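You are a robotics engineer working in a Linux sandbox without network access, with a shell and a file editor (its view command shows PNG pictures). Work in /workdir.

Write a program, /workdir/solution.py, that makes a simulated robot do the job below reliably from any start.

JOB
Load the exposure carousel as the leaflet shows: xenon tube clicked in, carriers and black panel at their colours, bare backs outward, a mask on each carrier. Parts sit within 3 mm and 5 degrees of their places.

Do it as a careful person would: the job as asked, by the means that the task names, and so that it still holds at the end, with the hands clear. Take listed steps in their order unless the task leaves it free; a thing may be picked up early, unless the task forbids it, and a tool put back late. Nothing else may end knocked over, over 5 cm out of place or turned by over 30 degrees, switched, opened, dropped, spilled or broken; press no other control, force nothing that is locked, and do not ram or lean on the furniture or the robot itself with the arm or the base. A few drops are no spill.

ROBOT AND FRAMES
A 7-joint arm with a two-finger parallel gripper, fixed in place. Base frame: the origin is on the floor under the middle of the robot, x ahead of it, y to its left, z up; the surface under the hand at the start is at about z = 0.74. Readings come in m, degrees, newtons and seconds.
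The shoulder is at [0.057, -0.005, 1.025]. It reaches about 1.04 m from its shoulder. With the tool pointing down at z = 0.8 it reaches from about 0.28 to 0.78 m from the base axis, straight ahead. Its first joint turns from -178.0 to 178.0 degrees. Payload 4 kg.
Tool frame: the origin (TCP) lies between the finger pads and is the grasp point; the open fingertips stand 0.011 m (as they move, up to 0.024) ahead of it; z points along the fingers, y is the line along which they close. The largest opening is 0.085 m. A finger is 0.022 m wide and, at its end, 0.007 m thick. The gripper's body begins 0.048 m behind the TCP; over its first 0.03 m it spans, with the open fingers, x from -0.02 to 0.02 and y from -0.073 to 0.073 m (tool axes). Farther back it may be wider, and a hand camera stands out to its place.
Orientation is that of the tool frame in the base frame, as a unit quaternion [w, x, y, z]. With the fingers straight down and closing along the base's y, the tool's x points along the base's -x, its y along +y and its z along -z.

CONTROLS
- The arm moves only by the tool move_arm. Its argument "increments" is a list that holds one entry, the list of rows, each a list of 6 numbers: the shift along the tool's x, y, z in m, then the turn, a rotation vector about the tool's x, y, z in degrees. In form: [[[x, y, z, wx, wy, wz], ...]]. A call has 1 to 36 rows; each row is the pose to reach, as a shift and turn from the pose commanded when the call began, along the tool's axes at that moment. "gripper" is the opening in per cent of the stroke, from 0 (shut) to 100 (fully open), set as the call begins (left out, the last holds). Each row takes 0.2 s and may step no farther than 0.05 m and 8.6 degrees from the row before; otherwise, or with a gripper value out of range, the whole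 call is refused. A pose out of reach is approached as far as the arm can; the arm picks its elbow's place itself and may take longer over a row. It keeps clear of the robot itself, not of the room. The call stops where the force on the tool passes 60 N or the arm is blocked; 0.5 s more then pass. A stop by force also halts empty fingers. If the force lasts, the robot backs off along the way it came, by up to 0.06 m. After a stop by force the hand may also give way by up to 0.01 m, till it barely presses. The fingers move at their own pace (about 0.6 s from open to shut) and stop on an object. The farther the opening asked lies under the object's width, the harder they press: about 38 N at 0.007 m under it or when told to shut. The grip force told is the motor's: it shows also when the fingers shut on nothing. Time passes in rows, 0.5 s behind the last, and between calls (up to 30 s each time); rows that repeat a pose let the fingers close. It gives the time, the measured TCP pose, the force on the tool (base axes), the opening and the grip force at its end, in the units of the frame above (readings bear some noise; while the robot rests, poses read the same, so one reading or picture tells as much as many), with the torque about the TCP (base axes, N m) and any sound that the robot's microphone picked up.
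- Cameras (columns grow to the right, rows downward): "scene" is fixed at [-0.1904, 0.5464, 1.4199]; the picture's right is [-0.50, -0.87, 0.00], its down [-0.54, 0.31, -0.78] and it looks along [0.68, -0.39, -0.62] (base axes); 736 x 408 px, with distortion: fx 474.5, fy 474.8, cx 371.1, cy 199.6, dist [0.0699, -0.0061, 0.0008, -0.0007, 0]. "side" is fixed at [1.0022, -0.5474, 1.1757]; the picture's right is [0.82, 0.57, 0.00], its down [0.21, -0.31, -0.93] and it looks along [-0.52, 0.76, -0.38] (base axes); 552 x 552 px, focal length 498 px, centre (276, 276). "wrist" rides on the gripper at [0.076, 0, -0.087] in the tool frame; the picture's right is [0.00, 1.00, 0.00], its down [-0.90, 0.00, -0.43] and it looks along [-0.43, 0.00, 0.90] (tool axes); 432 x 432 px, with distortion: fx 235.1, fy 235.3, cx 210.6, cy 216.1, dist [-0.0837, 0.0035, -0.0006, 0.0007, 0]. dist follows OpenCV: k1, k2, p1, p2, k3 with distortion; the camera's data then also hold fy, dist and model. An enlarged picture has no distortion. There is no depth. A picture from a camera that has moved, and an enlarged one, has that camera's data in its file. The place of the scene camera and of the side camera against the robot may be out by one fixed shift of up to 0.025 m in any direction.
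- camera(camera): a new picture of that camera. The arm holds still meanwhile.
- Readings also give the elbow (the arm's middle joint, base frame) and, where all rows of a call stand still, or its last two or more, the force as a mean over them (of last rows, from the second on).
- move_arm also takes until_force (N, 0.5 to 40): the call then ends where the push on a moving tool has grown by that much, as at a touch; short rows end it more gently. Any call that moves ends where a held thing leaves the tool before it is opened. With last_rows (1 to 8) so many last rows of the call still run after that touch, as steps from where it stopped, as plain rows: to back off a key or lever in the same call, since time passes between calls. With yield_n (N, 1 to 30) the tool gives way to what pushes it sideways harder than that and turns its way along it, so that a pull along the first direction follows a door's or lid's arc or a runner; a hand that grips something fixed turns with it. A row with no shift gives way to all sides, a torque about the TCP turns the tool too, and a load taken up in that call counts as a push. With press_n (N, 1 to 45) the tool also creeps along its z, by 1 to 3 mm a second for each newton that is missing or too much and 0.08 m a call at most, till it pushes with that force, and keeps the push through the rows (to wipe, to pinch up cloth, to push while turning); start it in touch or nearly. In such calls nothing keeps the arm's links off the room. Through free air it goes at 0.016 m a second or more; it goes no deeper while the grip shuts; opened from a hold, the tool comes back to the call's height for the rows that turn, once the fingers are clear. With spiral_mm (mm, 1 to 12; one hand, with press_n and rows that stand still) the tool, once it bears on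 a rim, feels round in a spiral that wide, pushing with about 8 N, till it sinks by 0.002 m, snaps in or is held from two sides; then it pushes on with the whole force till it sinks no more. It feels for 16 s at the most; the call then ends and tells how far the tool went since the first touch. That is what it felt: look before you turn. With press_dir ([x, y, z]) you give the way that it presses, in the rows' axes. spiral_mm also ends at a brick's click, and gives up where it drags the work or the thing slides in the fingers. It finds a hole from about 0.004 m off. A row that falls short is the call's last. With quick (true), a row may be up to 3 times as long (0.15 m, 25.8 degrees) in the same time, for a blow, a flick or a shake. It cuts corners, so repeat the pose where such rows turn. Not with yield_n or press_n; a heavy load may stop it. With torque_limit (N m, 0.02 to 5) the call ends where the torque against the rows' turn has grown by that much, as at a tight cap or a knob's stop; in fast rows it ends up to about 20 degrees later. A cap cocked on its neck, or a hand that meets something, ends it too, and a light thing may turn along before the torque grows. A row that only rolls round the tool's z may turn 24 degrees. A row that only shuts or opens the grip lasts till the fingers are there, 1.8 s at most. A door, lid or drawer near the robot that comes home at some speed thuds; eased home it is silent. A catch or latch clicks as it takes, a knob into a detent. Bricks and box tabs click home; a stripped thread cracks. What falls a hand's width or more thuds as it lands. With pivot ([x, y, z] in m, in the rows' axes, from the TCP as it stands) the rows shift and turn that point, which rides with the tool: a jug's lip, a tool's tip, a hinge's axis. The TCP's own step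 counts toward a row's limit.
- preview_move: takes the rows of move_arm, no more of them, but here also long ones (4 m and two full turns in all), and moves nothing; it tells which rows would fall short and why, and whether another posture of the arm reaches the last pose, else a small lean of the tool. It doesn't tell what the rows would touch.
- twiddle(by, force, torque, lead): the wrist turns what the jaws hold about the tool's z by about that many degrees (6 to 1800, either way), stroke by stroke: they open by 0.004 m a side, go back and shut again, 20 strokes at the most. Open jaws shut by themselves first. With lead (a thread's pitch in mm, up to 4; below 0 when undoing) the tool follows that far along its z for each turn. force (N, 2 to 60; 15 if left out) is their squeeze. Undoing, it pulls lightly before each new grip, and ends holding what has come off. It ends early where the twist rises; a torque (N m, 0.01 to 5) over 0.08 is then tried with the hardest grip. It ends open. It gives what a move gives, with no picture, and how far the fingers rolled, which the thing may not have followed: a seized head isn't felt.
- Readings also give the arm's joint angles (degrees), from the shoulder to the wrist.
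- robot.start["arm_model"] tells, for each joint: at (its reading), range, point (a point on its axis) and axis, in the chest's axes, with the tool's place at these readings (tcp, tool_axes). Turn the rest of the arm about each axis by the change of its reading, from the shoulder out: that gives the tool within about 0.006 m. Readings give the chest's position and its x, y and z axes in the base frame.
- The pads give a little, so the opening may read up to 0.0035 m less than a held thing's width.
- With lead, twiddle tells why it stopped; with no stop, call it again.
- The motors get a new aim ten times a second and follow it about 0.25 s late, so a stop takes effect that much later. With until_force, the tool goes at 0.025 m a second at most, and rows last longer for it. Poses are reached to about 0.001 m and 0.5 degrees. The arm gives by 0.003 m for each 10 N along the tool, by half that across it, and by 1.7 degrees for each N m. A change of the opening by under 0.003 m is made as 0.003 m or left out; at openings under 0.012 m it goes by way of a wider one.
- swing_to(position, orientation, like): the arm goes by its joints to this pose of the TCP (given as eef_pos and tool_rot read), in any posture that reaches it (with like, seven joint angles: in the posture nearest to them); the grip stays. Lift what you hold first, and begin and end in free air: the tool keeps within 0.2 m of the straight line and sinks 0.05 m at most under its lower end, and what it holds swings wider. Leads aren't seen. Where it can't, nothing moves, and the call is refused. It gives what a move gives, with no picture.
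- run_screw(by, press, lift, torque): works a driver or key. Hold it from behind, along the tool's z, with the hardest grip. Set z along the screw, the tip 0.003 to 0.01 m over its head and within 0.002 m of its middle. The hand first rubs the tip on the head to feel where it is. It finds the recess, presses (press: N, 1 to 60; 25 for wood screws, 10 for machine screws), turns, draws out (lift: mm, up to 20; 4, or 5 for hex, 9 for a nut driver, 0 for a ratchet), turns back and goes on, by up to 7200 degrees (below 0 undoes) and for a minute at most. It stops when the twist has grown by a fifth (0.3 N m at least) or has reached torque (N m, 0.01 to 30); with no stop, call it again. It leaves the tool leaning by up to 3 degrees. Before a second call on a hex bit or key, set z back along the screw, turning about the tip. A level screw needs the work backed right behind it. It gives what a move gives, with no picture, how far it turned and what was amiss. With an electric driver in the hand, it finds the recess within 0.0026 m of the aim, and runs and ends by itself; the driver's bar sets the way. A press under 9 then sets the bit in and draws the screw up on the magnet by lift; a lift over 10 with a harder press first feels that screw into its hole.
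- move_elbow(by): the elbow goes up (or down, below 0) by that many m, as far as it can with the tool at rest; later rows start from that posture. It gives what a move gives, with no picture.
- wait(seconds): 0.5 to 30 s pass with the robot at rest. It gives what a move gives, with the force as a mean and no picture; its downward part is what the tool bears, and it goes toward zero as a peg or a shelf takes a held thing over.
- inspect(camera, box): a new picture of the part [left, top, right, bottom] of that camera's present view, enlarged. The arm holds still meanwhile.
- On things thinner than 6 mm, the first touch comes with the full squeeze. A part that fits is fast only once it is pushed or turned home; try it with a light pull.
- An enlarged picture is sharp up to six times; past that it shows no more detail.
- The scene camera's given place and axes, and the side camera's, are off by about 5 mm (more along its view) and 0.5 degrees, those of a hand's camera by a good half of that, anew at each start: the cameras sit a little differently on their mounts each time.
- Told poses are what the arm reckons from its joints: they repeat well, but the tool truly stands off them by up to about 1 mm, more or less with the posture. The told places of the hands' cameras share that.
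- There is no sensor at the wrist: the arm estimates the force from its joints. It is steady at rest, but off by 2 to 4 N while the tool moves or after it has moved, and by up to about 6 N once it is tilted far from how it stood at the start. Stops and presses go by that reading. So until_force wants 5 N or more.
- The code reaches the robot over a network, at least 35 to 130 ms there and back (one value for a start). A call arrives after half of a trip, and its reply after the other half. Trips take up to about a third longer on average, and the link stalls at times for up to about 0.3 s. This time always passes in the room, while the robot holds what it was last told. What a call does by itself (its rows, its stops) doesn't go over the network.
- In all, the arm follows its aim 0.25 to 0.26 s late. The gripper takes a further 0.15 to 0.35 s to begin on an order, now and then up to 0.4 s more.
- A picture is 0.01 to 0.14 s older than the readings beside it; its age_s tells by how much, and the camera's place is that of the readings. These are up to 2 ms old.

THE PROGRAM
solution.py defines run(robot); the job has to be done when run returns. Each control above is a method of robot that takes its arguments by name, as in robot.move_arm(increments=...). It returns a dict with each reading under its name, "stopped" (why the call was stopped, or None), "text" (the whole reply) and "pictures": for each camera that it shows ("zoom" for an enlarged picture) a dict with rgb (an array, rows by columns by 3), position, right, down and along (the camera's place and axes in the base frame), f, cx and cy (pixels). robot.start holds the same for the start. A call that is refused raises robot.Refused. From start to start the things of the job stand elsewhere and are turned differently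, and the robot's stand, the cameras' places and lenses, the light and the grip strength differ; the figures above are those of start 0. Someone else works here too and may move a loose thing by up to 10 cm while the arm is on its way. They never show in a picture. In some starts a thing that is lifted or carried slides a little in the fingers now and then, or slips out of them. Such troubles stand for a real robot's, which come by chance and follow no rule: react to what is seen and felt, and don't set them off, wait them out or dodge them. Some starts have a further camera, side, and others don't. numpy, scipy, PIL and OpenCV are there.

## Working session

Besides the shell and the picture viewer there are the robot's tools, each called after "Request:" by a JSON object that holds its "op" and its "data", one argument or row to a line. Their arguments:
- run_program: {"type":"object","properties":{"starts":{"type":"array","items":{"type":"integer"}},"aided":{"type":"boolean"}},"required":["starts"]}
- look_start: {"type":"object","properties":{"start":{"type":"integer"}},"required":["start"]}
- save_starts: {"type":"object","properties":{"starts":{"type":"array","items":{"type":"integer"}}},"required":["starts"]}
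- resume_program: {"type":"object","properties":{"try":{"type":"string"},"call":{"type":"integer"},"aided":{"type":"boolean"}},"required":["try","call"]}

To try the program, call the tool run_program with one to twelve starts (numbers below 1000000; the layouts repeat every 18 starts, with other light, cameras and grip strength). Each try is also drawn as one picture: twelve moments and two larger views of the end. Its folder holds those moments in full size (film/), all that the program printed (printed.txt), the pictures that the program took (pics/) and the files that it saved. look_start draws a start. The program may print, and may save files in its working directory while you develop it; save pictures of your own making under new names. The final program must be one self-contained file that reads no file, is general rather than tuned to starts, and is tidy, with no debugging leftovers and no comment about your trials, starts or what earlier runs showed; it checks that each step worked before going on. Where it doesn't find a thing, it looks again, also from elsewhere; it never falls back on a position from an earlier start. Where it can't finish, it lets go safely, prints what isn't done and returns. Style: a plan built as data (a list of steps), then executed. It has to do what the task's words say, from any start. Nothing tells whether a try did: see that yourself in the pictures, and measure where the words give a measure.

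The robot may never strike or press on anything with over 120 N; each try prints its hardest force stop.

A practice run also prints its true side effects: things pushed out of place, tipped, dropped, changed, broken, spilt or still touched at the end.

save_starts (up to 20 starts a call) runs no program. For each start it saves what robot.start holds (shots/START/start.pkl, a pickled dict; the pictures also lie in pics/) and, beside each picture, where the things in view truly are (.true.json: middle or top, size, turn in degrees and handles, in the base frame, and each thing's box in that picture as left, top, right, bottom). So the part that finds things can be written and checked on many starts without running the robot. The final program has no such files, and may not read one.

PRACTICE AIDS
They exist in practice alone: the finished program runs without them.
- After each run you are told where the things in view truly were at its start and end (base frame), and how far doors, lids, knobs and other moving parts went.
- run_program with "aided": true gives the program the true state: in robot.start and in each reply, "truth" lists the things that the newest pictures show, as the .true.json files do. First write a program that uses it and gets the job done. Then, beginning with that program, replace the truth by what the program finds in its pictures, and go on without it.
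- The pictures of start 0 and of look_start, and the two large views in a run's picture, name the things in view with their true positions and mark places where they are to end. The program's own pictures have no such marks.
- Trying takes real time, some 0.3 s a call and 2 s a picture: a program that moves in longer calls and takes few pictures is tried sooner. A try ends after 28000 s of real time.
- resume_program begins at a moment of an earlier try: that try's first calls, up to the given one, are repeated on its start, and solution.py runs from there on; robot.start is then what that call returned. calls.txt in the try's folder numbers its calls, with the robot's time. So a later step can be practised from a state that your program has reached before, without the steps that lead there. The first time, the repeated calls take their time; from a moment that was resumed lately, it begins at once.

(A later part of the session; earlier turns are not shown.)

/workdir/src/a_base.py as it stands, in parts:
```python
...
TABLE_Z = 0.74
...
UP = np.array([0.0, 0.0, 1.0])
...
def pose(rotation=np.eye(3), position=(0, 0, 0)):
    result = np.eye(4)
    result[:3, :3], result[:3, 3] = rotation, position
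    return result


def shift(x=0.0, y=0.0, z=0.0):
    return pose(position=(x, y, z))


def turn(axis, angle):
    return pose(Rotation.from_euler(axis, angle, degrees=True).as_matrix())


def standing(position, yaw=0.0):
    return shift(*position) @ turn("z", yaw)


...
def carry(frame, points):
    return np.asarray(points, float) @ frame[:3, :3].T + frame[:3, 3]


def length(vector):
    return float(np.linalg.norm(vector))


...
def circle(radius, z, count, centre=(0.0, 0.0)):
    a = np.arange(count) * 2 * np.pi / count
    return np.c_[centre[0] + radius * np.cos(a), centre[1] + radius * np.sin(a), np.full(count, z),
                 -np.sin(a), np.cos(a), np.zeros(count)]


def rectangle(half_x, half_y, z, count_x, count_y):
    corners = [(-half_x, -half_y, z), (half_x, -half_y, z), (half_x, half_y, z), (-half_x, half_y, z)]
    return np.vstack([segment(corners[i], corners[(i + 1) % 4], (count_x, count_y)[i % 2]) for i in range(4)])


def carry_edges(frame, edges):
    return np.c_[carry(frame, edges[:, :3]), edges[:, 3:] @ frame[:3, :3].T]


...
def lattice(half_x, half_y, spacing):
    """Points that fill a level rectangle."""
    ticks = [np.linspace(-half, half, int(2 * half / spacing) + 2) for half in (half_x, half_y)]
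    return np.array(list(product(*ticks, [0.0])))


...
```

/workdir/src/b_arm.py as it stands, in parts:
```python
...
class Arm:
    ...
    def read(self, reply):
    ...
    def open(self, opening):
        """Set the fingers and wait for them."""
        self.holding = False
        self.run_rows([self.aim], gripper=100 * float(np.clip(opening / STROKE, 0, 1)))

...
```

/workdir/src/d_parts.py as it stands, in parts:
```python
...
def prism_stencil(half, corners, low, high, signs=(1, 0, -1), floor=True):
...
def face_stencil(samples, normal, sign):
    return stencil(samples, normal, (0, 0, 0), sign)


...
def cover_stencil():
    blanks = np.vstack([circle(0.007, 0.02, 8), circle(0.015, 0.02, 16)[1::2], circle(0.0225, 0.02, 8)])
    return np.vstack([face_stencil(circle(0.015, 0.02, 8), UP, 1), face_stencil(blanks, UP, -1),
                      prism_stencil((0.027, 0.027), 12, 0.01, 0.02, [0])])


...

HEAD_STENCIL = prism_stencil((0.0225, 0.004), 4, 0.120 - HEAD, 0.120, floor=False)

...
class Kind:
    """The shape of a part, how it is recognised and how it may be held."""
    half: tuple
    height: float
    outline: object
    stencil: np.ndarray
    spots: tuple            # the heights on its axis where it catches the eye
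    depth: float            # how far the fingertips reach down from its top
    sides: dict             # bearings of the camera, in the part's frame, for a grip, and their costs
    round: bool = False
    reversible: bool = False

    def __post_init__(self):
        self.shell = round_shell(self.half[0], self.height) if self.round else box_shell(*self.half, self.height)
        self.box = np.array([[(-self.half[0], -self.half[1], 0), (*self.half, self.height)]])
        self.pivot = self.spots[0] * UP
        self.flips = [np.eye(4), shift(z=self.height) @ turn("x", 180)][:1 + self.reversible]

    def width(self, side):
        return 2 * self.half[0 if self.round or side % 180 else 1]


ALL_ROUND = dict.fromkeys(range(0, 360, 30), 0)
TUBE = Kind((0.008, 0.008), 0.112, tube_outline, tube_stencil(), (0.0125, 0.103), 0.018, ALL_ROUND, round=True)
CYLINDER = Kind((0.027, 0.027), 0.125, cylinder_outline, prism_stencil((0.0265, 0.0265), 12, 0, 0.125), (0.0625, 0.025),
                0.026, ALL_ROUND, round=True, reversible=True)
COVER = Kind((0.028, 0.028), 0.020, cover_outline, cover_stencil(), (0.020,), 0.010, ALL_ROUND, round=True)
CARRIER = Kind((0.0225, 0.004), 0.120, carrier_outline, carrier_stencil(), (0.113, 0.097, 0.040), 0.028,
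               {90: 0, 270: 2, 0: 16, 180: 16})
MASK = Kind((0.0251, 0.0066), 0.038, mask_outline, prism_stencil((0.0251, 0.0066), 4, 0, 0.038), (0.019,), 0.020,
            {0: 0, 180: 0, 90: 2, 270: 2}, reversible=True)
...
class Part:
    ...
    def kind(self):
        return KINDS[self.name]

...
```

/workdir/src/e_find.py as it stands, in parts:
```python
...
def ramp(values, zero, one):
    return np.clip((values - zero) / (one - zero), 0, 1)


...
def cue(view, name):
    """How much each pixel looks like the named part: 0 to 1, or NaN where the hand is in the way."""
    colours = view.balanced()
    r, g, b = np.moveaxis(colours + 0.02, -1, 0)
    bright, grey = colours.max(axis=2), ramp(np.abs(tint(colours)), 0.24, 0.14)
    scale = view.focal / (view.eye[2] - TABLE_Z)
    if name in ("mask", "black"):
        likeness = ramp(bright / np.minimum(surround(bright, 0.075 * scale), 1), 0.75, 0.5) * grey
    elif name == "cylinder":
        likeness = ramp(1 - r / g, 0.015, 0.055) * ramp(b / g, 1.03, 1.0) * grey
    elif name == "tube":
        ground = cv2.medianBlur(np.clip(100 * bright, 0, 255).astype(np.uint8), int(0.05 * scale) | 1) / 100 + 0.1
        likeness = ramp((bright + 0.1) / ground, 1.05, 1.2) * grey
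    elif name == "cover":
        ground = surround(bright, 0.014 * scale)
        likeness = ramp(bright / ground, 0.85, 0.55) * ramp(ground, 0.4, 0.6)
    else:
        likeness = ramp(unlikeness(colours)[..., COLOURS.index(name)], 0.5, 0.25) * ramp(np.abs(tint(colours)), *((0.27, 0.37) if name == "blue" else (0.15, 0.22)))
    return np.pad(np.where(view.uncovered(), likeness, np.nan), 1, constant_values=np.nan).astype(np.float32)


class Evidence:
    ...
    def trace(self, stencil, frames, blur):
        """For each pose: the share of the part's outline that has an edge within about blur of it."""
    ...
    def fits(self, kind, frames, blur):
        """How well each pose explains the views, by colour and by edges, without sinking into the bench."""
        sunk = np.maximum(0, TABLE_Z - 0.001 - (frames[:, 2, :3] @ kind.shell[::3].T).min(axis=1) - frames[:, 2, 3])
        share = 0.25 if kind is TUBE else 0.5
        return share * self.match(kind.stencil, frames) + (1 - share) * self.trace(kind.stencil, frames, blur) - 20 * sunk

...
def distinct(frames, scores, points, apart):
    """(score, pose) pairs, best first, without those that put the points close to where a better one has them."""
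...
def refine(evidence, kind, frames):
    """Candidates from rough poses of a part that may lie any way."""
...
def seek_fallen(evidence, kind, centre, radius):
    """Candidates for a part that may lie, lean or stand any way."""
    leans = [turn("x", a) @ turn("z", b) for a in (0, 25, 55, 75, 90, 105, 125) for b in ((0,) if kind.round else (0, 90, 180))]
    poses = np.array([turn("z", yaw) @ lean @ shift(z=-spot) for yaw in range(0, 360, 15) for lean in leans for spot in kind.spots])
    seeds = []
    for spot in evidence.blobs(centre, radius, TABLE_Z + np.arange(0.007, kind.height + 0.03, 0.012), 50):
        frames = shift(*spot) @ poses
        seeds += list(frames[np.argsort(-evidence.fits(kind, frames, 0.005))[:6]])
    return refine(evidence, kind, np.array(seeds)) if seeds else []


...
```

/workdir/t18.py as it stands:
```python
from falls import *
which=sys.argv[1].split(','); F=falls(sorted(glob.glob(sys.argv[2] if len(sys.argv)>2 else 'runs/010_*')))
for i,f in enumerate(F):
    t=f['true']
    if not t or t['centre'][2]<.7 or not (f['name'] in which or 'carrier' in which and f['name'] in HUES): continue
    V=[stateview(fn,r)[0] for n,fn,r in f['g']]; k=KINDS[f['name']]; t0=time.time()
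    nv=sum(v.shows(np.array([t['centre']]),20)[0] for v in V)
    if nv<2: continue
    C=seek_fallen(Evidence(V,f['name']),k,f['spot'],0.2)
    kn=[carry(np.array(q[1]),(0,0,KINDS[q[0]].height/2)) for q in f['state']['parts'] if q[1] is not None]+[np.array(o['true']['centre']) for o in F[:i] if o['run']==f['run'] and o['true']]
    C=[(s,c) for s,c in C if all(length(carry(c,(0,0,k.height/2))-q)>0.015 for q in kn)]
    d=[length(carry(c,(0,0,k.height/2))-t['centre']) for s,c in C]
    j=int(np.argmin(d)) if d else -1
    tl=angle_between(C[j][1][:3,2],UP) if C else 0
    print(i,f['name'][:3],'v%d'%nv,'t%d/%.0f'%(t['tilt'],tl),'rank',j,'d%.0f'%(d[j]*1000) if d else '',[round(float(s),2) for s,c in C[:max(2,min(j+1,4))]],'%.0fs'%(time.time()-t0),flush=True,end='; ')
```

View /workdir/m1.png

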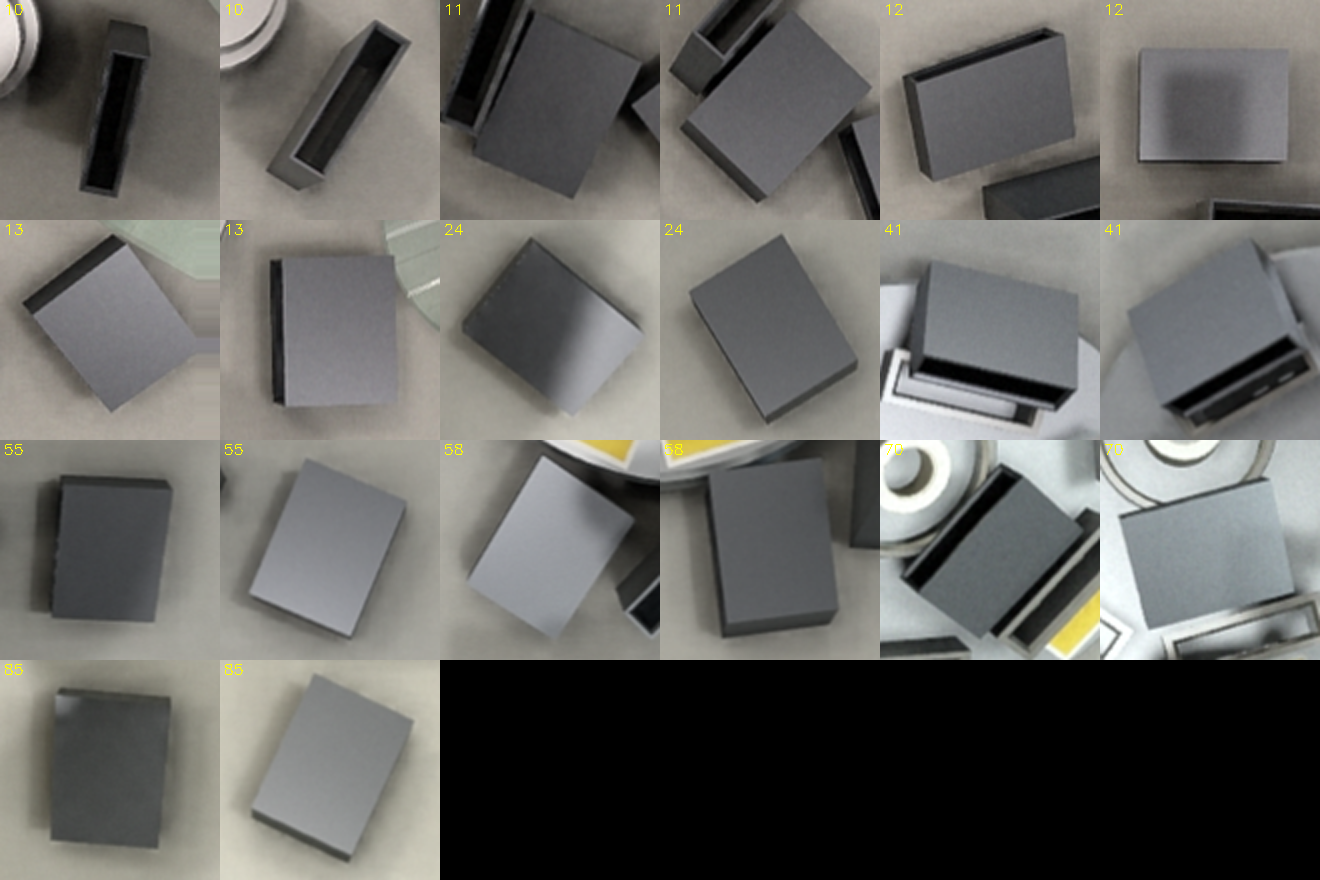

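```bash
cd /workdir && python3 - <<'E'
def sub(p,a,b):
    s=open(p).read(); assert s.count(a)==1,(p,a,s.count(a)); open(p,'w').write(s.replace(a,b))
sub('src/e_find.py','''0.75, 0.5) * grey
''','''0.75, 0.5) * grey
        if name == "mask":
            likeness = np.maximum(likeness, ramp(b / r, 1.05, 1.11) * ramp(bright, 1.15, 1.0) * grey)
''')
sub('src/d_parts.py','''HEAD_STENCIL = prism''','''def mask_stencil():
    half, rows = np.array([0.0251, 0.0066, 0.019]), [prism_stencil((0.0251, 0.0066), 4, 0, 0.038, (1, -1))]
    for axis, sense in product(range(3), (1, -1)):
        order = np.roll([0, 1, 2], 2 - axis)
        border = rectangle(*half[order[:2]], sense * half[axis], *(1 + half[order[:2]] // 0.007).astype(int))
        rows.append(face_stencil(carry_edges(pose(np.eye(3)[:, order], (0, 0, 0.019)), border), sense * np.eye(3)[axis], 0))
    return np.vstack(rows)


HEAD_STENCIL = prism''')
sub('src/d_parts.py','mask_outline, prism_stencil((0.0251, 0.0066), 4, 0, 0.038), (0.019,)','mask_outline, mask_stencil(), (0.019,)')
sub('src/d_parts.py','''                      prism_stencil((0.027, 0.027), 12, 0.01, 0.02, [0])])''','''                      prism_stencil((0.0265, 0.0265), 12, 0.01, 0.02, [0]), face_stencil(circle(0.0217, 0, 24), -UP, 0)])''')
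sub('src/e_find.py','share = 0.25 if kind is TUBE else 0.5','share = 0.5 if kind in (CARRIER, CYLINDER) else 0.25')
sub('src/e_find.py','''    return refine(evidence, kind, np.array(seeds)) if seeds else []''','''    spots = lattice(min(radius, 0.18), min(radius, 0.18), 0.008) + [*centre[:2], TABLE_Z]
    for rest in [turn("x", angle) for angle in kind.rests]:
        rest = shift(z=-carry(rest, kind.shell)[:, 2].min()) @ rest
        yaws = [0] if kind.round and abs(rest[2, 2]) > 0.5 else range(0, 180 if kind.reversible else 360, 12)
        frames = np.array([[standing(spot) for spot in spots] @ turn("z", yaw) @ rest for yaw in yaws])
        scores = np.array([evidence.trace(kind.stencil, row, 0.004) for row in frames])
        seeds += list(frames.reshape(-1, 4, 4)[np.argsort(-scores.ravel())[:30]])
    return refine(evidence, kind, np.array(seeds)) if seeds else []''')
sub('src/e_find.py','''        frames = np.array([[standing(spot) for spot in spots] @ turn("z", yaw) @ rest for yaw in yaws])''','''        frames = np.array([spots @ turn("z", yaw) @ rest for yaw in yaws])''')
sub('src/e_find.py','''    spots = lattice(min(radius, 0.18), min(radius, 0.18), 0.008) + [*centre[:2], TABLE_Z]''','''    spots = np.array([shift(*spot) for spot in lattice(radius, radius, 0.008) + [*centre[:2], TABLE_Z]])''')
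sub('src/d_parts.py','''    round: bool = False
''','''    rests: tuple = (0, 90)  # the tilts in which it is looked for all over the bench
    round: bool = False
''')
sub('src/d_parts.py','0.010, ALL_ROUND, round=True)','0.010, ALL_ROUND, (0, 180), round=True)')
sub('src/d_parts.py','{90: 0, 270: 2, 0: 16, 180: 16})','{90: 0, 270: 2, 0: 16, 180: 16}, ())')
s=open('t18.py').read()
s=s.replace("    j=int(np.argmin(d)) if d else -1","    C=distinct([c for s,c in C],np.array([s for s,c in C]),[(0,0,k.height/2)],0.015) if C else C; d=[length(carry(c,(0,0,k.height/2))-t['centre']) for s,c in C]\n    j=int(np.argmin(d)) if d else -1").replace("f['spot'],0.2)","f['spot'],0.18)")
open('t18.py','w').write(s)
E
(python3 t18.py mask > o1.txt 2>&1 & python3 t18.py tube,cylinder,cover > o2.txt 2>&1; wait); cat o1.txt; echo; cat o2.txt
```

```text
10 mas v4 t0/1 rank 0 d2 [0.72, 0.51] 6s; 11 mas v4 t90/91 rank 1 d2 [0.78, 0.66] 6s; 12 mas v4 t90/88 rank 0 d1 [0.79, 0.77] 6s; 13 mas v4 t90/92 rank 0 d1 [0.78, 0.72] 5s; 24 mas v4 t90/91 rank 0 d1 [0.78] 6s; 25 mas v4 t90/93 rank 0 d1 [0.65] 5s; 26 mas v4 t180/178 rank 0 d1 [0.74, 0.54] 5s; 27 mas v4 t0/2 rank 0 d1 [0.76] 5s; 29 mas v4 t90/88 rank 0 d1 [0.78] 5s; 40 mas v4 t90/82 rank 1 d4 [0.65, 0.59] 6s; 41 mas v4 t125/123 rank 1 d3 [0.76, 0.74] 5s; 42 mas v4 t90/94 rank 0 d2 [0.77, 0.7] 4s; 43 mas v4 t0/2 rank 0 d2 [0.69] 6s; 55 mas v4 t90/90 rank 0 d1 [0.71, 0.49] 5s; 56 mas v4 t0/1 rank 0 d1 [0.76] 6s; 57 mas v4 t90/88 rank 0 d1 [0.77, 0.57] 6s; 58 mas v4 t90/92 rank 1 d0 [0.74, 0.7] 5s; 69 mas v4 t90/90 rank 0 d2 [0.77, 0.54] 5s; 70 mas v4 t75/102 rank 0 d2 [0.78, 0.52] 4s; 71 mas v4 t90/84 rank 0 d282 [0.63, 0.6] 4s; 72 mas v4 t90/89 rank 0 d1 [0.8, 0.53] 5s; 73 mas v4 t90/89 rank 0 d2 [0.71] 4s; 74 mas v4 t94/91 rank 0 d1 [0.74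, 0.58] 5s; 85 mas v4 t90/89 rank 0 d1 [0.78] 4s; 86 mas v4 t90/0 rank -1  [] 4s; 89 mas v4 t90/89 rank 0 d1 [0.78, 0.51] 4s; 
0 tub v4 t0/0 rank 0 d2 [0.6, 0.51] 9s; 1 cyl v4 t90/90 rank 0 d2 [0.63, 0.37] 10s; 2 cov v4 t180/177 rank 0 d3 [0.61, 0.59] 3s; 15 tub v4 t24/23 rank 0 d1 [0.77, 0.44] 7s; 30 tub v4 t0/0 rank 0 d3 [0.66, 0.45] 8s; 32 cov v4 t0/3 rank 0 d3 [0.9, 0.47] 3s; 44 tub v4 t72/73 rank 0 d1 [0.75, 0.49] 9s; 45 cyl v4 t0/180 rank 0 d1 [0.71, 0.45] 11s; 46 cov v4 t0/3 rank 0 d1 [0.84, 0.47] 3s; 59 tub v4 t0/0 rank 0 d1 [0.67, 0.52] 7s; 61 cov v4 t0/3 rank 0 d2 [0.88, 0.41] 3s; 75 tub v4 t0/1 rank 0 d1 [0.62, 0.51] 8s; 76 cyl v4 t84/97 rank 0 d1 [0.68, 0.4] 11s; 77 cov v4 t0/1 rank 0 d1 [0.8, 0.44] 3s; 
```

```bash
cd /workdir && ls && wc -l src/* && cat build.sh && cat src/a_*.py src/b_*.py
```

```text
build.sh
dev.py
falls.py
he22.npy
he4.npy
he40.npy
lib0.py
log.txt
m1.png
m1.py
m2.png
m2.py
m3.py
o1.txt
o2.txt
old
pics
recs.py
runs
shots
show.py
solution.py
src
start0
t1.py
t10.py
t11.py
t12.py
t13.py
t14.py
t15.py
t16.py
t17.py
t18.py
t2.py
t3.py
t4.py
t5.py
t6.py
t7.py
t8.py
t9.py
tools.py
vis0.py
x_data.py
x_hook.py
z_dev.py
  232 src/a_base.py
  202 src/b_arm.py
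  272 src/c_eye.py
  161 src/d_parts.py
  189 src/e_find.py
  247 src/f_bench.py
  399 src/g_job.py
 1702 total
#!/bin/bash
cd /workdir; cat src/[a-g]_*.py > solution.py
[ "$1" = final ] || cat z_dev.py "$@" >> solution.py
cd /tmp && python3 -c "import sys; sys.path.insert(0,'/workdir'); import solution"
"""Load the exposure carousel: xenon tube, filter cylinder, cover, carriers, black panel, masks.

Lengths are in metres and angles in degrees. Poses are 4 x 4 matrices. A part's frame lies in the
middle of its foot, z up and x along its width; a carrier's bare back faces its +y.
"""
from dataclasses import dataclass
from functools import cached_property
from itertools import combinations, product

import cv2
import numpy as np
from scipy.ndimage import map_coordinates, maximum_filter
from scipy.optimize import least_squares, linear_sum_assignment
from scipy.sparse.csgraph import dijkstra
from scipy.spatial import cKDTree
from scipy.spatial.transform import Rotation

TABLE_Z = 0.74
PLATE, PLATE_RADIUS = 0.010, 0.113
SLOT_RADIUS, SLOT_TOP, SLOT_HALF = 0.076, 0.016, (0.0271, 0.0086)
LABEL_OUT, LABEL_IN, LABEL_HALF = 0.105, 0.087, 0.018
SOCKET_RADIUS, SOCKET_TOP = 0.014, 0.014
RING_TOP = 0.008
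RACK_PLACES = [(0.066 * (i - 1.5), y) for y, count in ((-0.04, 3), (0.04, 4)) for i in range(count)]
RACK_TUBE, RACK_HALF = (0.099, -0.04), (0.135, 0.060)
HEAD, FABRIC = 0.014, (0.019, 0.020, 0.1015)    # a carrier's coloured head; its fabric's half width, foot and top
HUES = {"red": 357, "orange": 26, "yellow": 49, "green": 130, "blue": 220, "purple": 278}
COLOURS = [*HUES, "black"]
STROKE = 0.085
TRAVEL_Z = TABLE_Z + 0.190      # the empty hand clears the loaded carousel
CARRY_Z = TABLE_Z + 0.050       # the foot of a carried part clears the masks and holders on the bench
BERTH = 0.008                   # the room left between a carried part, or the hand, and taller things
UP = np.array([0.0, 0.0, 1.0])


class Trouble(Exception):
    """A step did not go as meant."""


class Slipped(Trouble):
    """The held part left the fingers."""


# ---------------------------------------------------------------- geometry

def pose(rotation=np.eye(3), position=(0, 0, 0)):
    result = np.eye(4)
    result[:3, :3], result[:3, 3] = rotation, position
    return result


def shift(x=0.0, y=0.0, z=0.0):
    return pose(position=(x, y, z))


def turn(axis, angle):
    return pose(Rotation.from_euler(axis, angle, degrees=True).as_matrix())


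def standing(position, yaw=0.0):
    return shift(*position) @ turn("z", yaw)


def twist(values):
    """The pose of a small shift and rotation vector (radians)."""
    return pose(Rotation.from_rotvec(values[3:]).as_matrix(), values[:3])


def inverse(frame):
    return pose(frame[:3, :3].T, -frame[:3, :3].T @ frame[:3, 3])


def carry(frame, points):
    return np.asarray(points, float) @ frame[:3, :3].T + frame[:3, 3]


def length(vector):
    return float(np.linalg.norm(vector))


def unit(vectors):
    return vectors / (np.linalg.norm(vectors, axis=-1, keepdims=True) + 1e-12)


def wrap(angle):
    return (angle + 180.0) % 360.0 - 180.0


def bearing(vector):
    return float(np.degrees(np.arctan2(vector[1], vector[0])))


def heading(angle):
    return np.array([np.cos(np.radians(angle)), np.sin(np.radians(angle)), 0.0])


def on_plane(points):
    """The points' places on the bench as complex numbers."""
    return np.asarray(points)[..., 0] + 1j * np.asarray(points)[..., 1]


def angle_between(a, b):
    return float(np.degrees(np.arccos(np.clip(unit(a) @ unit(b), -1, 1))))


def pointing_down(yaw, tilt=0.0):
    """Tool orientation with its camera side toward yaw and the fingers tilted to that side."""
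    return turn("z", yaw) @ turn("x", 180) @ turn("y", tilt)


def segment(a, b, count, margin=0.1):
    """Edge samples (point, tangent) along a line."""
    a, b = np.array(a, float), np.array(b, float)
    along = np.linspace(margin, 1 - margin, count)[:, None]
    return np.c_[a + along * (b - a), np.tile(unit(b - a), (count, 1))]


def circle(radius, z, count, centre=(0.0, 0.0)):
    a = np.arange(count) * 2 * np.pi / count
    return np.c_[centre[0] + radius * np.cos(a), centre[1] + radius * np.sin(a), np.full(count, z),
                 -np.sin(a), np.cos(a), np.zeros(count)]


def rectangle(half_x, half_y, z, count_x, count_y):
    corners = [(-half_x, -half_y, z), (half_x, -half_y, z), (half_x, half_y, z), (-half_x, half_y, z)]
    return np.vstack([segment(corners[i], corners[(i + 1) % 4], (count_x, count_y)[i % 2]) for i in range(4)])


def carry_edges(frame, edges):
    return np.c_[carry(frame, edges[:, :3]), edges[:, 3:] @ frame[:3, :3].T]


def box_edges(eye, half_x, half_y, low, high, spacing):
    """The edges of a box that show from eye."""
    bounds = np.array([[-half_x, half_x], [-half_y, half_y], [low, high]])
    facing = np.c_[eye < bounds[:, 0], eye > bounds[:, 1]]
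    edges = [np.zeros((0, 6))]
    for axis, first, second in product(range(3), (0, 1), (0, 1)):
        i, j = (axis + 1) % 3, (axis + 2) % 3
        if facing[i, first] or facing[j, second]:
            ends = np.zeros((2, 3))
            ends[:, axis], ends[:, i], ends[:, j] = bounds[axis], bounds[i, first], bounds[j, second]
            edges.append(segment(*ends, max(4, int(np.ptp(bounds[axis]) / spacing)), 0.15))
    return np.vstack(edges)


def flanks(eye, radius, low, high, count):
    """The two outline edges of a cylinder seen from eye."""
    distance = length(eye[:2])
    if distance < 1.05 * radius:
        return np.zeros((0, 6))
    spread = np.degrees(np.arccos(radius / distance))
    feet = [radius * heading(bearing(eye) + side * spread) for side in (-1, 1)]
    return np.vstack([segment(foot + [0, 0, low], foot + [0, 0, high], count) for foot in feet])


def near_half(edges, eye):
    return edges[np.sum(edges[:, :2] * (eye[:2] - edges[:, :2]), axis=1) > 0]


def lattice(half_x, half_y, spacing):
    """Points that fill a level rectangle."""
    ticks = [np.linspace(-half, half, int(2 * half / spacing) + 2) for half in (half_x, half_y)]
    return np.array(list(product(*ticks, [0.0])))


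def box_shell(half_x, half_y, height, spacing=0.005):
    outline = rectangle(half_x, half_y, 0, int(2 * half_x / spacing) + 2, int(2 * half_y / spacing) + 2)[:, :3]
    outline = np.vstack([outline, [(x, y, 0) for x in (-half_x, half_x) for y in (-half_y, half_y)]])
    return np.vstack([outline + [0, 0, z] for z in np.linspace(0, height, int(height / 0.012) + 2)])


def round_shell(radius, height, spacing=0.005):
    outline = circle(radius, 0, max(12, int(2 * np.pi * radius / spacing)))[:, :3]
    return np.vstack([outline + [0, 0, z] for z in np.linspace(0, height, int(height / 0.012) + 2)])


# ---------------------------------------------------------------- the hand's shape

CAMERA_AT = np.array([0.076, 0.0, -0.087])
CAMERA_AXES = np.array([[0.0, 1.0, 0.0], [-0.9026, 0.0, -0.4305], [-0.4305, 0.0, 0.9026]])


def fingertip(opening):
    """How far the fingertips stand ahead of the TCP."""
    return 0.0245 - 0.0565 * (1 - np.sqrt(1 - ((opening / 2 - 0.0055) / 0.0565) ** 2))


def hand_boxes(opening):
    """Boxes (low and high corner, tool frame) round the hand; the last two lie behind the lens."""
    half, tip = opening / 2, fingertip(opening)
    finger = [((-0.011, half, tip - 0.038), (0.011, half + 0.007, tip)),
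              ((-0.011, half, tip - 0.038), (0.011, half + 0.014, tip - 0.006)),
              ((-0.019, half, -0.048), (0.019, min(half + 0.032, 0.073), tip - 0.038)),
              ((-0.020, 0.0, -0.062), (0.020, min(half + 0.046, 0.073), -0.048)),
              ((-0.020, 0.0, -0.100), (0.020, 0.073, -0.062))]
    mirrored = [((low[0], -high[1], low[2]), (high[0], -low[1], high[2])) for low, high in finger]
    return np.array(finger + mirrored + [((-0.060, -0.045, -0.250), (0.040, 0.045, -0.070)),
                                         ((0.040, -0.022, -0.130), (0.105, 0.022, -0.078))])


def hand_points(opening):
    shares = np.array(list(product(np.linspace(0, 1, 5), repeat=3)))
    return np.vstack([low + shares * (high - low) for low, high in hand_boxes(opening)])


def lowest(tool, opening):
    """The height of the hand's lowest point."""
    boxes = hand_boxes(opening)
    return (carry(tool, boxes.mean(axis=1))[:, 2] - np.diff(boxes, axis=1)[:, 0] / 2 @ np.abs(tool[2, :3])).min()


def clearance(tool, opening, points):
    """The least distance from the hand to any of the points."""
    boxes = hand_boxes(opening)
    local = carry(inverse(tool), points)
    local = local[((local > (-0.07, -0.083, -0.26)) & (local < (0.115, 0.083, 0.035))).all(axis=1)]
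    outside = np.abs(local[:, None] - boxes.mean(axis=1)) - np.diff(boxes, axis=1)[:, 0] / 2
    gaps = np.linalg.norm(np.maximum(outside, 0), axis=2) + np.minimum(outside.max(axis=2), 0)
    return gaps.min(initial=0.01)


def hidden_by(frame, boxes, eye, points):
    """Which points have one of the boxes (given in frame) between themselves and eye."""
    back = inverse(frame)
    origin = carry(back, eye)
    rays = (carry(back, points) - origin)[:, None] + 1e-12
    a, b = (boxes[:, 0] - origin) / rays, (boxes[:, 1] - origin) / rays
    enter, leave = np.minimum(a, b).max(axis=2), np.maximum(a, b).min(axis=2)
    return ((enter < leave) & (enter < 1) & (leave > 0)).any(axis=1)


# ---------------------------------------------------------------- moving

class Arm:
    """Moves the tool to poses in the base frame."""

    def __init__(self, robot):
        self.robot = robot
        model = robot.start["arm_model"]
        joints = np.array(model["point"]) + robot.start["chest position"]
        self.shoulder = np.array([*joints[0, :2], joints[1, 2]])
        self.upper, self.fore = length(joints[3] - joints[1]), length(joints[5] - joints[3])
        self.hand = length(np.array(model["tcp"]) - model["point"][5])
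        self.holding, self.sounds = False, ""
        self.read(robot.start)
        self.aim = self.tool

    def read(self, reply):
        w, x, y, z = reply["tool_rot"]
        self.tool = pose(Rotation.from_quat([x, y, z, w]).as_matrix(), reply["eef_pos"])
        self.opening, self.squeeze = reply["grip_width"], reply["gripper_force"]
        self.joints, self.elbow = np.array(reply["joint angles"]), np.array(reply["elbow"])
        self.sounds += str(reply.get("heard") or "")
        self.text = reply["text"].lower()
        if self.holding and (self.squeeze < 3 or "left the tool" in self.text):
            self.holding, self.aim = False, self.tool
            raise Slipped("it slipped out of the fingers")

    def wrist(self, tool):
        return tool[:3, 3] - self.hand * tool[:3, 2] - self.shoulder

    def posture(self, tool):
        """Joint angles for a pose with the elbow straight up, and how far the arm is stretched."""
        wrist = self.wrist(tool)
        span, azimuth = length(wrist), bearing(wrist)
        bend = np.arccos(np.clip((span ** 2 - self.upper ** 2 - self.fore ** 2) / (2 * self.upper * self.fore), -1, 1))
        lean = np.arccos(wrist[2] / span) - np.arctan2(self.fore * np.sin(bend), self.upper + self.fore * np.cos(bend))
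        forearm = np.sin(lean + bend) * heading(azimuth) + [0, 0, np.cos(lean + bend)]
        side, hinge = heading(azimuth + 90), unit(np.cross(forearm, tool[:3, 2]))
        roll = np.arctan2(-np.cross(side, hinge) @ forearm, side @ hinge)
        spin = np.arctan2(-hinge @ -tool[:3, 0], -hinge @ tool[:3, 1])
        joints = [azimuth, np.degrees(lean), 0, np.degrees(bend), np.degrees(roll),
                  angle_between(forearm, tool[:3, 2]), np.degrees(spin)]
        return np.array(joints), span

    def spare(self, tool):
        """How much reach is left at a pose; below zero it is out of easy reach."""
        joints, span = self.posture(tool)
        return min(self.upper + self.fore - 0.008 - span, span - 0.30, (114 - joints[5]) * 0.003)

    def strain(self, tool):
        """A cost that grows as a pose nears the limits of the arm."""
        spare = self.spare(tool)
        if spare < -0.002:
            return np.inf
        return max(0.0, 0.03 - spare) * 100 + max(0.0, abs(self.posture(tool)[0][6]) - 120) / 15

    def run_rows(self, poses, **options):
        """One call through the poses. Tells whether it got to the last one."""
        rows = []
        for goal in poses:
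            step = inverse(self.aim) @ goal
            rows.append([*map(float, step[:3, 3]), *map(float, Rotation.from_matrix(step[:3, :3]).as_rotvec(True))])
        reply = self.robot.move_arm(increments=[rows], **options)
        self.read(reply)
        arrived = not reply["stopped"] and "out of reach" not in self.text
        self.aim = poses[-1] if arrived and "press_n" not in options else self.tool
        return arrived

    def follow(self, poses, **options):
        return all(self.run_rows(poses[i:i + 20], **options) for i in range(0, len(poses), 20))

    def line(self, goal, step=0.03, **options):
        """Go straight to a pose that is turned only a little from the present one."""
        start = self.aim
        rotation = Rotation.from_matrix(start[:3, :3].T @ goal[:3, :3]).as_rotvec()
        way = goal[:3, 3] - start[:3, 3]
        count = int(max(1, np.ceil(length(way) / step), np.ceil(np.degrees(length(rotation)) / 7)))
        return self.follow([pose(start[:3, :3] @ Rotation.from_rotvec(rotation * s).as_matrix(), start[:3, 3] + way * s)
                            for s in np.arange(1, count + 1) / count], **options)

    def turning(self, goal):
        """The turn to a pose, the way round that the last joint allows: orientations by share, and its size."""
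        start = self.aim
        spun = self.posture(start)[0]
        spun[6] = self.joints[6] + wrap(spun[6] - self.joints[6])
        wanted = self.posture(goal)[0]
        rough = wanted[6] - spun[6] + wrap(wanted[0] - spun[0])
        yaw = rough + wrap(bearing(goal[:3, 1]) - bearing(start[:3, 1]) - rough)
        rest = Rotation.from_matrix(start[:3, :3].T @ (turn("z", -yaw) @ goal)[:3, :3]).as_rotvec()

        def turned(share):
            return (turn("z", yaw * share) @ start)[:3, :3] @ Rotation.from_rotvec(rest * share).as_matrix()

        return turned, abs(yaw) + np.degrees(length(rest))

    def thread(self, corners, goal):
        """Go from corner to corner with the TCP, turning as goal has it wherever the reach allows."""
        turned, angle = self.turning(goal)
        lengths = np.linalg.norm(np.diff(corners, axis=0), axis=1)
        progress = np.cumsum(np.r_[0, lengths]) / lengths.sum()

        def legs(shares):
            counts = np.ceil(np.maximum(lengths / 0.025, np.diff(shares) * angle / 7.5)).astype(int)
            return [[pose(turned(shares[i] + s * (shares[i + 1] - shares[i])), corners[i] + s * (corners[i + 1] - corners[i]))
                     for s in np.arange(1, count + 1) / count] for i, count in enumerate(counts) if count]

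        choices = [legs(progress ** power) for power in (1, 2, 5, 0.5, 0.2)]
        best = max(choices, key=lambda choice: min(0.0, *map(self.spare, sum(choice, []))))
        return all(self.follow([self.raised(tool, 0) for tool in leg]) for leg in best)

    def sweep(self, goal):
        """Cross free air to a pose."""
        start, (turned, angle) = self.aim, self.turning(goal)
        first, last = self.wrist(start), self.wrist(goal)
        slant = max(length(start[:2, 2]), length(goal[:2, 2]))
        way = length(last - first) + self.hand * np.radians(angle) * slant
        count = int(max(1, np.ceil(way / 0.04), np.ceil(angle / 8)))
        poses = []
        for s in np.arange(1, count + 1) / count:
            position = self.shoulder + first + (last - first) * s + self.hand * turned(s)[:, 2]
            position[2] = start[2, 3] + (goal[2, 3] - start[2, 3]) * s
            poses.append(pose(turned(s), position))
        for _ in range(20):
            tight = [i for i, p in enumerate(poses[:-1]) if self.spare(p) < min(0, self.spare(start), self.spare(goal))]
            for i, j in product(tight, range(count - 1)):
                pull = 0.004 / len(tight) * np.sin(np.pi * (j + 1) / count) / np.sin(np.pi * (i + 1) / count)
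                poses[j] = shift(*-pull * heading(bearing(self.wrist(poses[j])))) @ poses[j]
        return self.follow(poses)

    def raised(self, tool, height):
        """The pose lifted to a height, and drawn toward the shoulder as far as the reach asks."""
        lifted = shift(z=max(0.0, height - tool[2, 3])) @ tool
        inward = shift(*-0.003 * heading(bearing(self.wrist(lifted))))
        for _ in range(70):
            if self.spare(lifted) >= -0.002 or length(self.wrist(lifted)) < 0.4:
                break
            lifted = inward @ lifted
        return lifted

    def column(self, tool, height):
        """The way up from a pose to a height: straight, as far as the reach allows."""
        step = 0.015 if self.holding else 0.025
        return [self.raised(tool, z) for z in np.linspace(tool[2, 3], height, int(np.ceil((height - tool[2, 3]) / step)) + 1)]

    def rise(self, height):
        if self.aim[2, 3] < height - 0.002:
            self.follow(self.column(self.aim, height)[1:])

    def swing(self, goal):
        """Go by the joints into the elbow-up posture at a pose."""
        x, y, z, w = Rotation.from_matrix(goal[:3, :3]).as_quat()
        like = np.clip(self.posture(goal)[0], -170, 170)
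        try:
            reply = self.robot.swing_to(position=goal[:3, 3].tolist(), orientation=[float(v) for v in (w, x, y, z)],
                                        like=like.tolist())
        except self.robot.Refused:
            return False
        self.read(reply)
        self.aim = self.tool if reply["stopped"] else goal
        return not reply["stopped"]

    def lift_elbow(self):
        """Bring the elbow back over the line from the shoulder to the wrist, if it has drifted aside."""
        if abs((self.elbow - self.shoulder) @ heading(bearing(self.wrist(self.tool)) + 90)) > 0.08:
            try:
                self.read(self.robot.move_elbow(by=0.2))
            except self.robot.Refused:
                pass

    def travel(self, goal, height=TRAVEL_Z):
        """Go to a pose with the TCP at least that high on the way across."""
        self.rise(height)
        if not self.holding:
            self.lift_elbow()
        way = self.column(goal, max(height, goal[2, 3]))[::-1]
        if not self.sweep(way[0]):
            self.rise(height + 0.07)
            if not (self.swing(self.raised(goal, height + 0.07)) and self.line(way[0])):
                raise Trouble("the arm did not get across")
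        if not self.follow(way[1:]):
            raise Trouble("the arm did not get down to its place")

    def settle(self, goal, point=(0, 0, 0), within=0.0004):
        """Nudge the aim until the point that rides with the tool is where the goal has it."""
        for _ in range(4):
            miss = carry(goal, point) - carry(self.tool, point)
            if length(miss[:2]) < within and abs(miss[2]) < 2 * within:
                break
            self.run_rows([shift(*np.clip(0.8 * miss, -0.004, 0.004)) @ self.aim])

    def open(self, opening):
        """Set the fingers and wait for them."""
        self.holding = False
        self.run_rows([self.aim], gripper=100 * float(np.clip(opening / STROKE, 0, 1)))

    def close_on(self, width):
        """Grip a thing of that width. Tells whether it is there."""
        self.open(width - 0.008)
        self.run_rows([self.aim] * 2)
        self.holding = self.squeeze > 8 and abs(self.opening - width) < 0.004
        return self.holding
```

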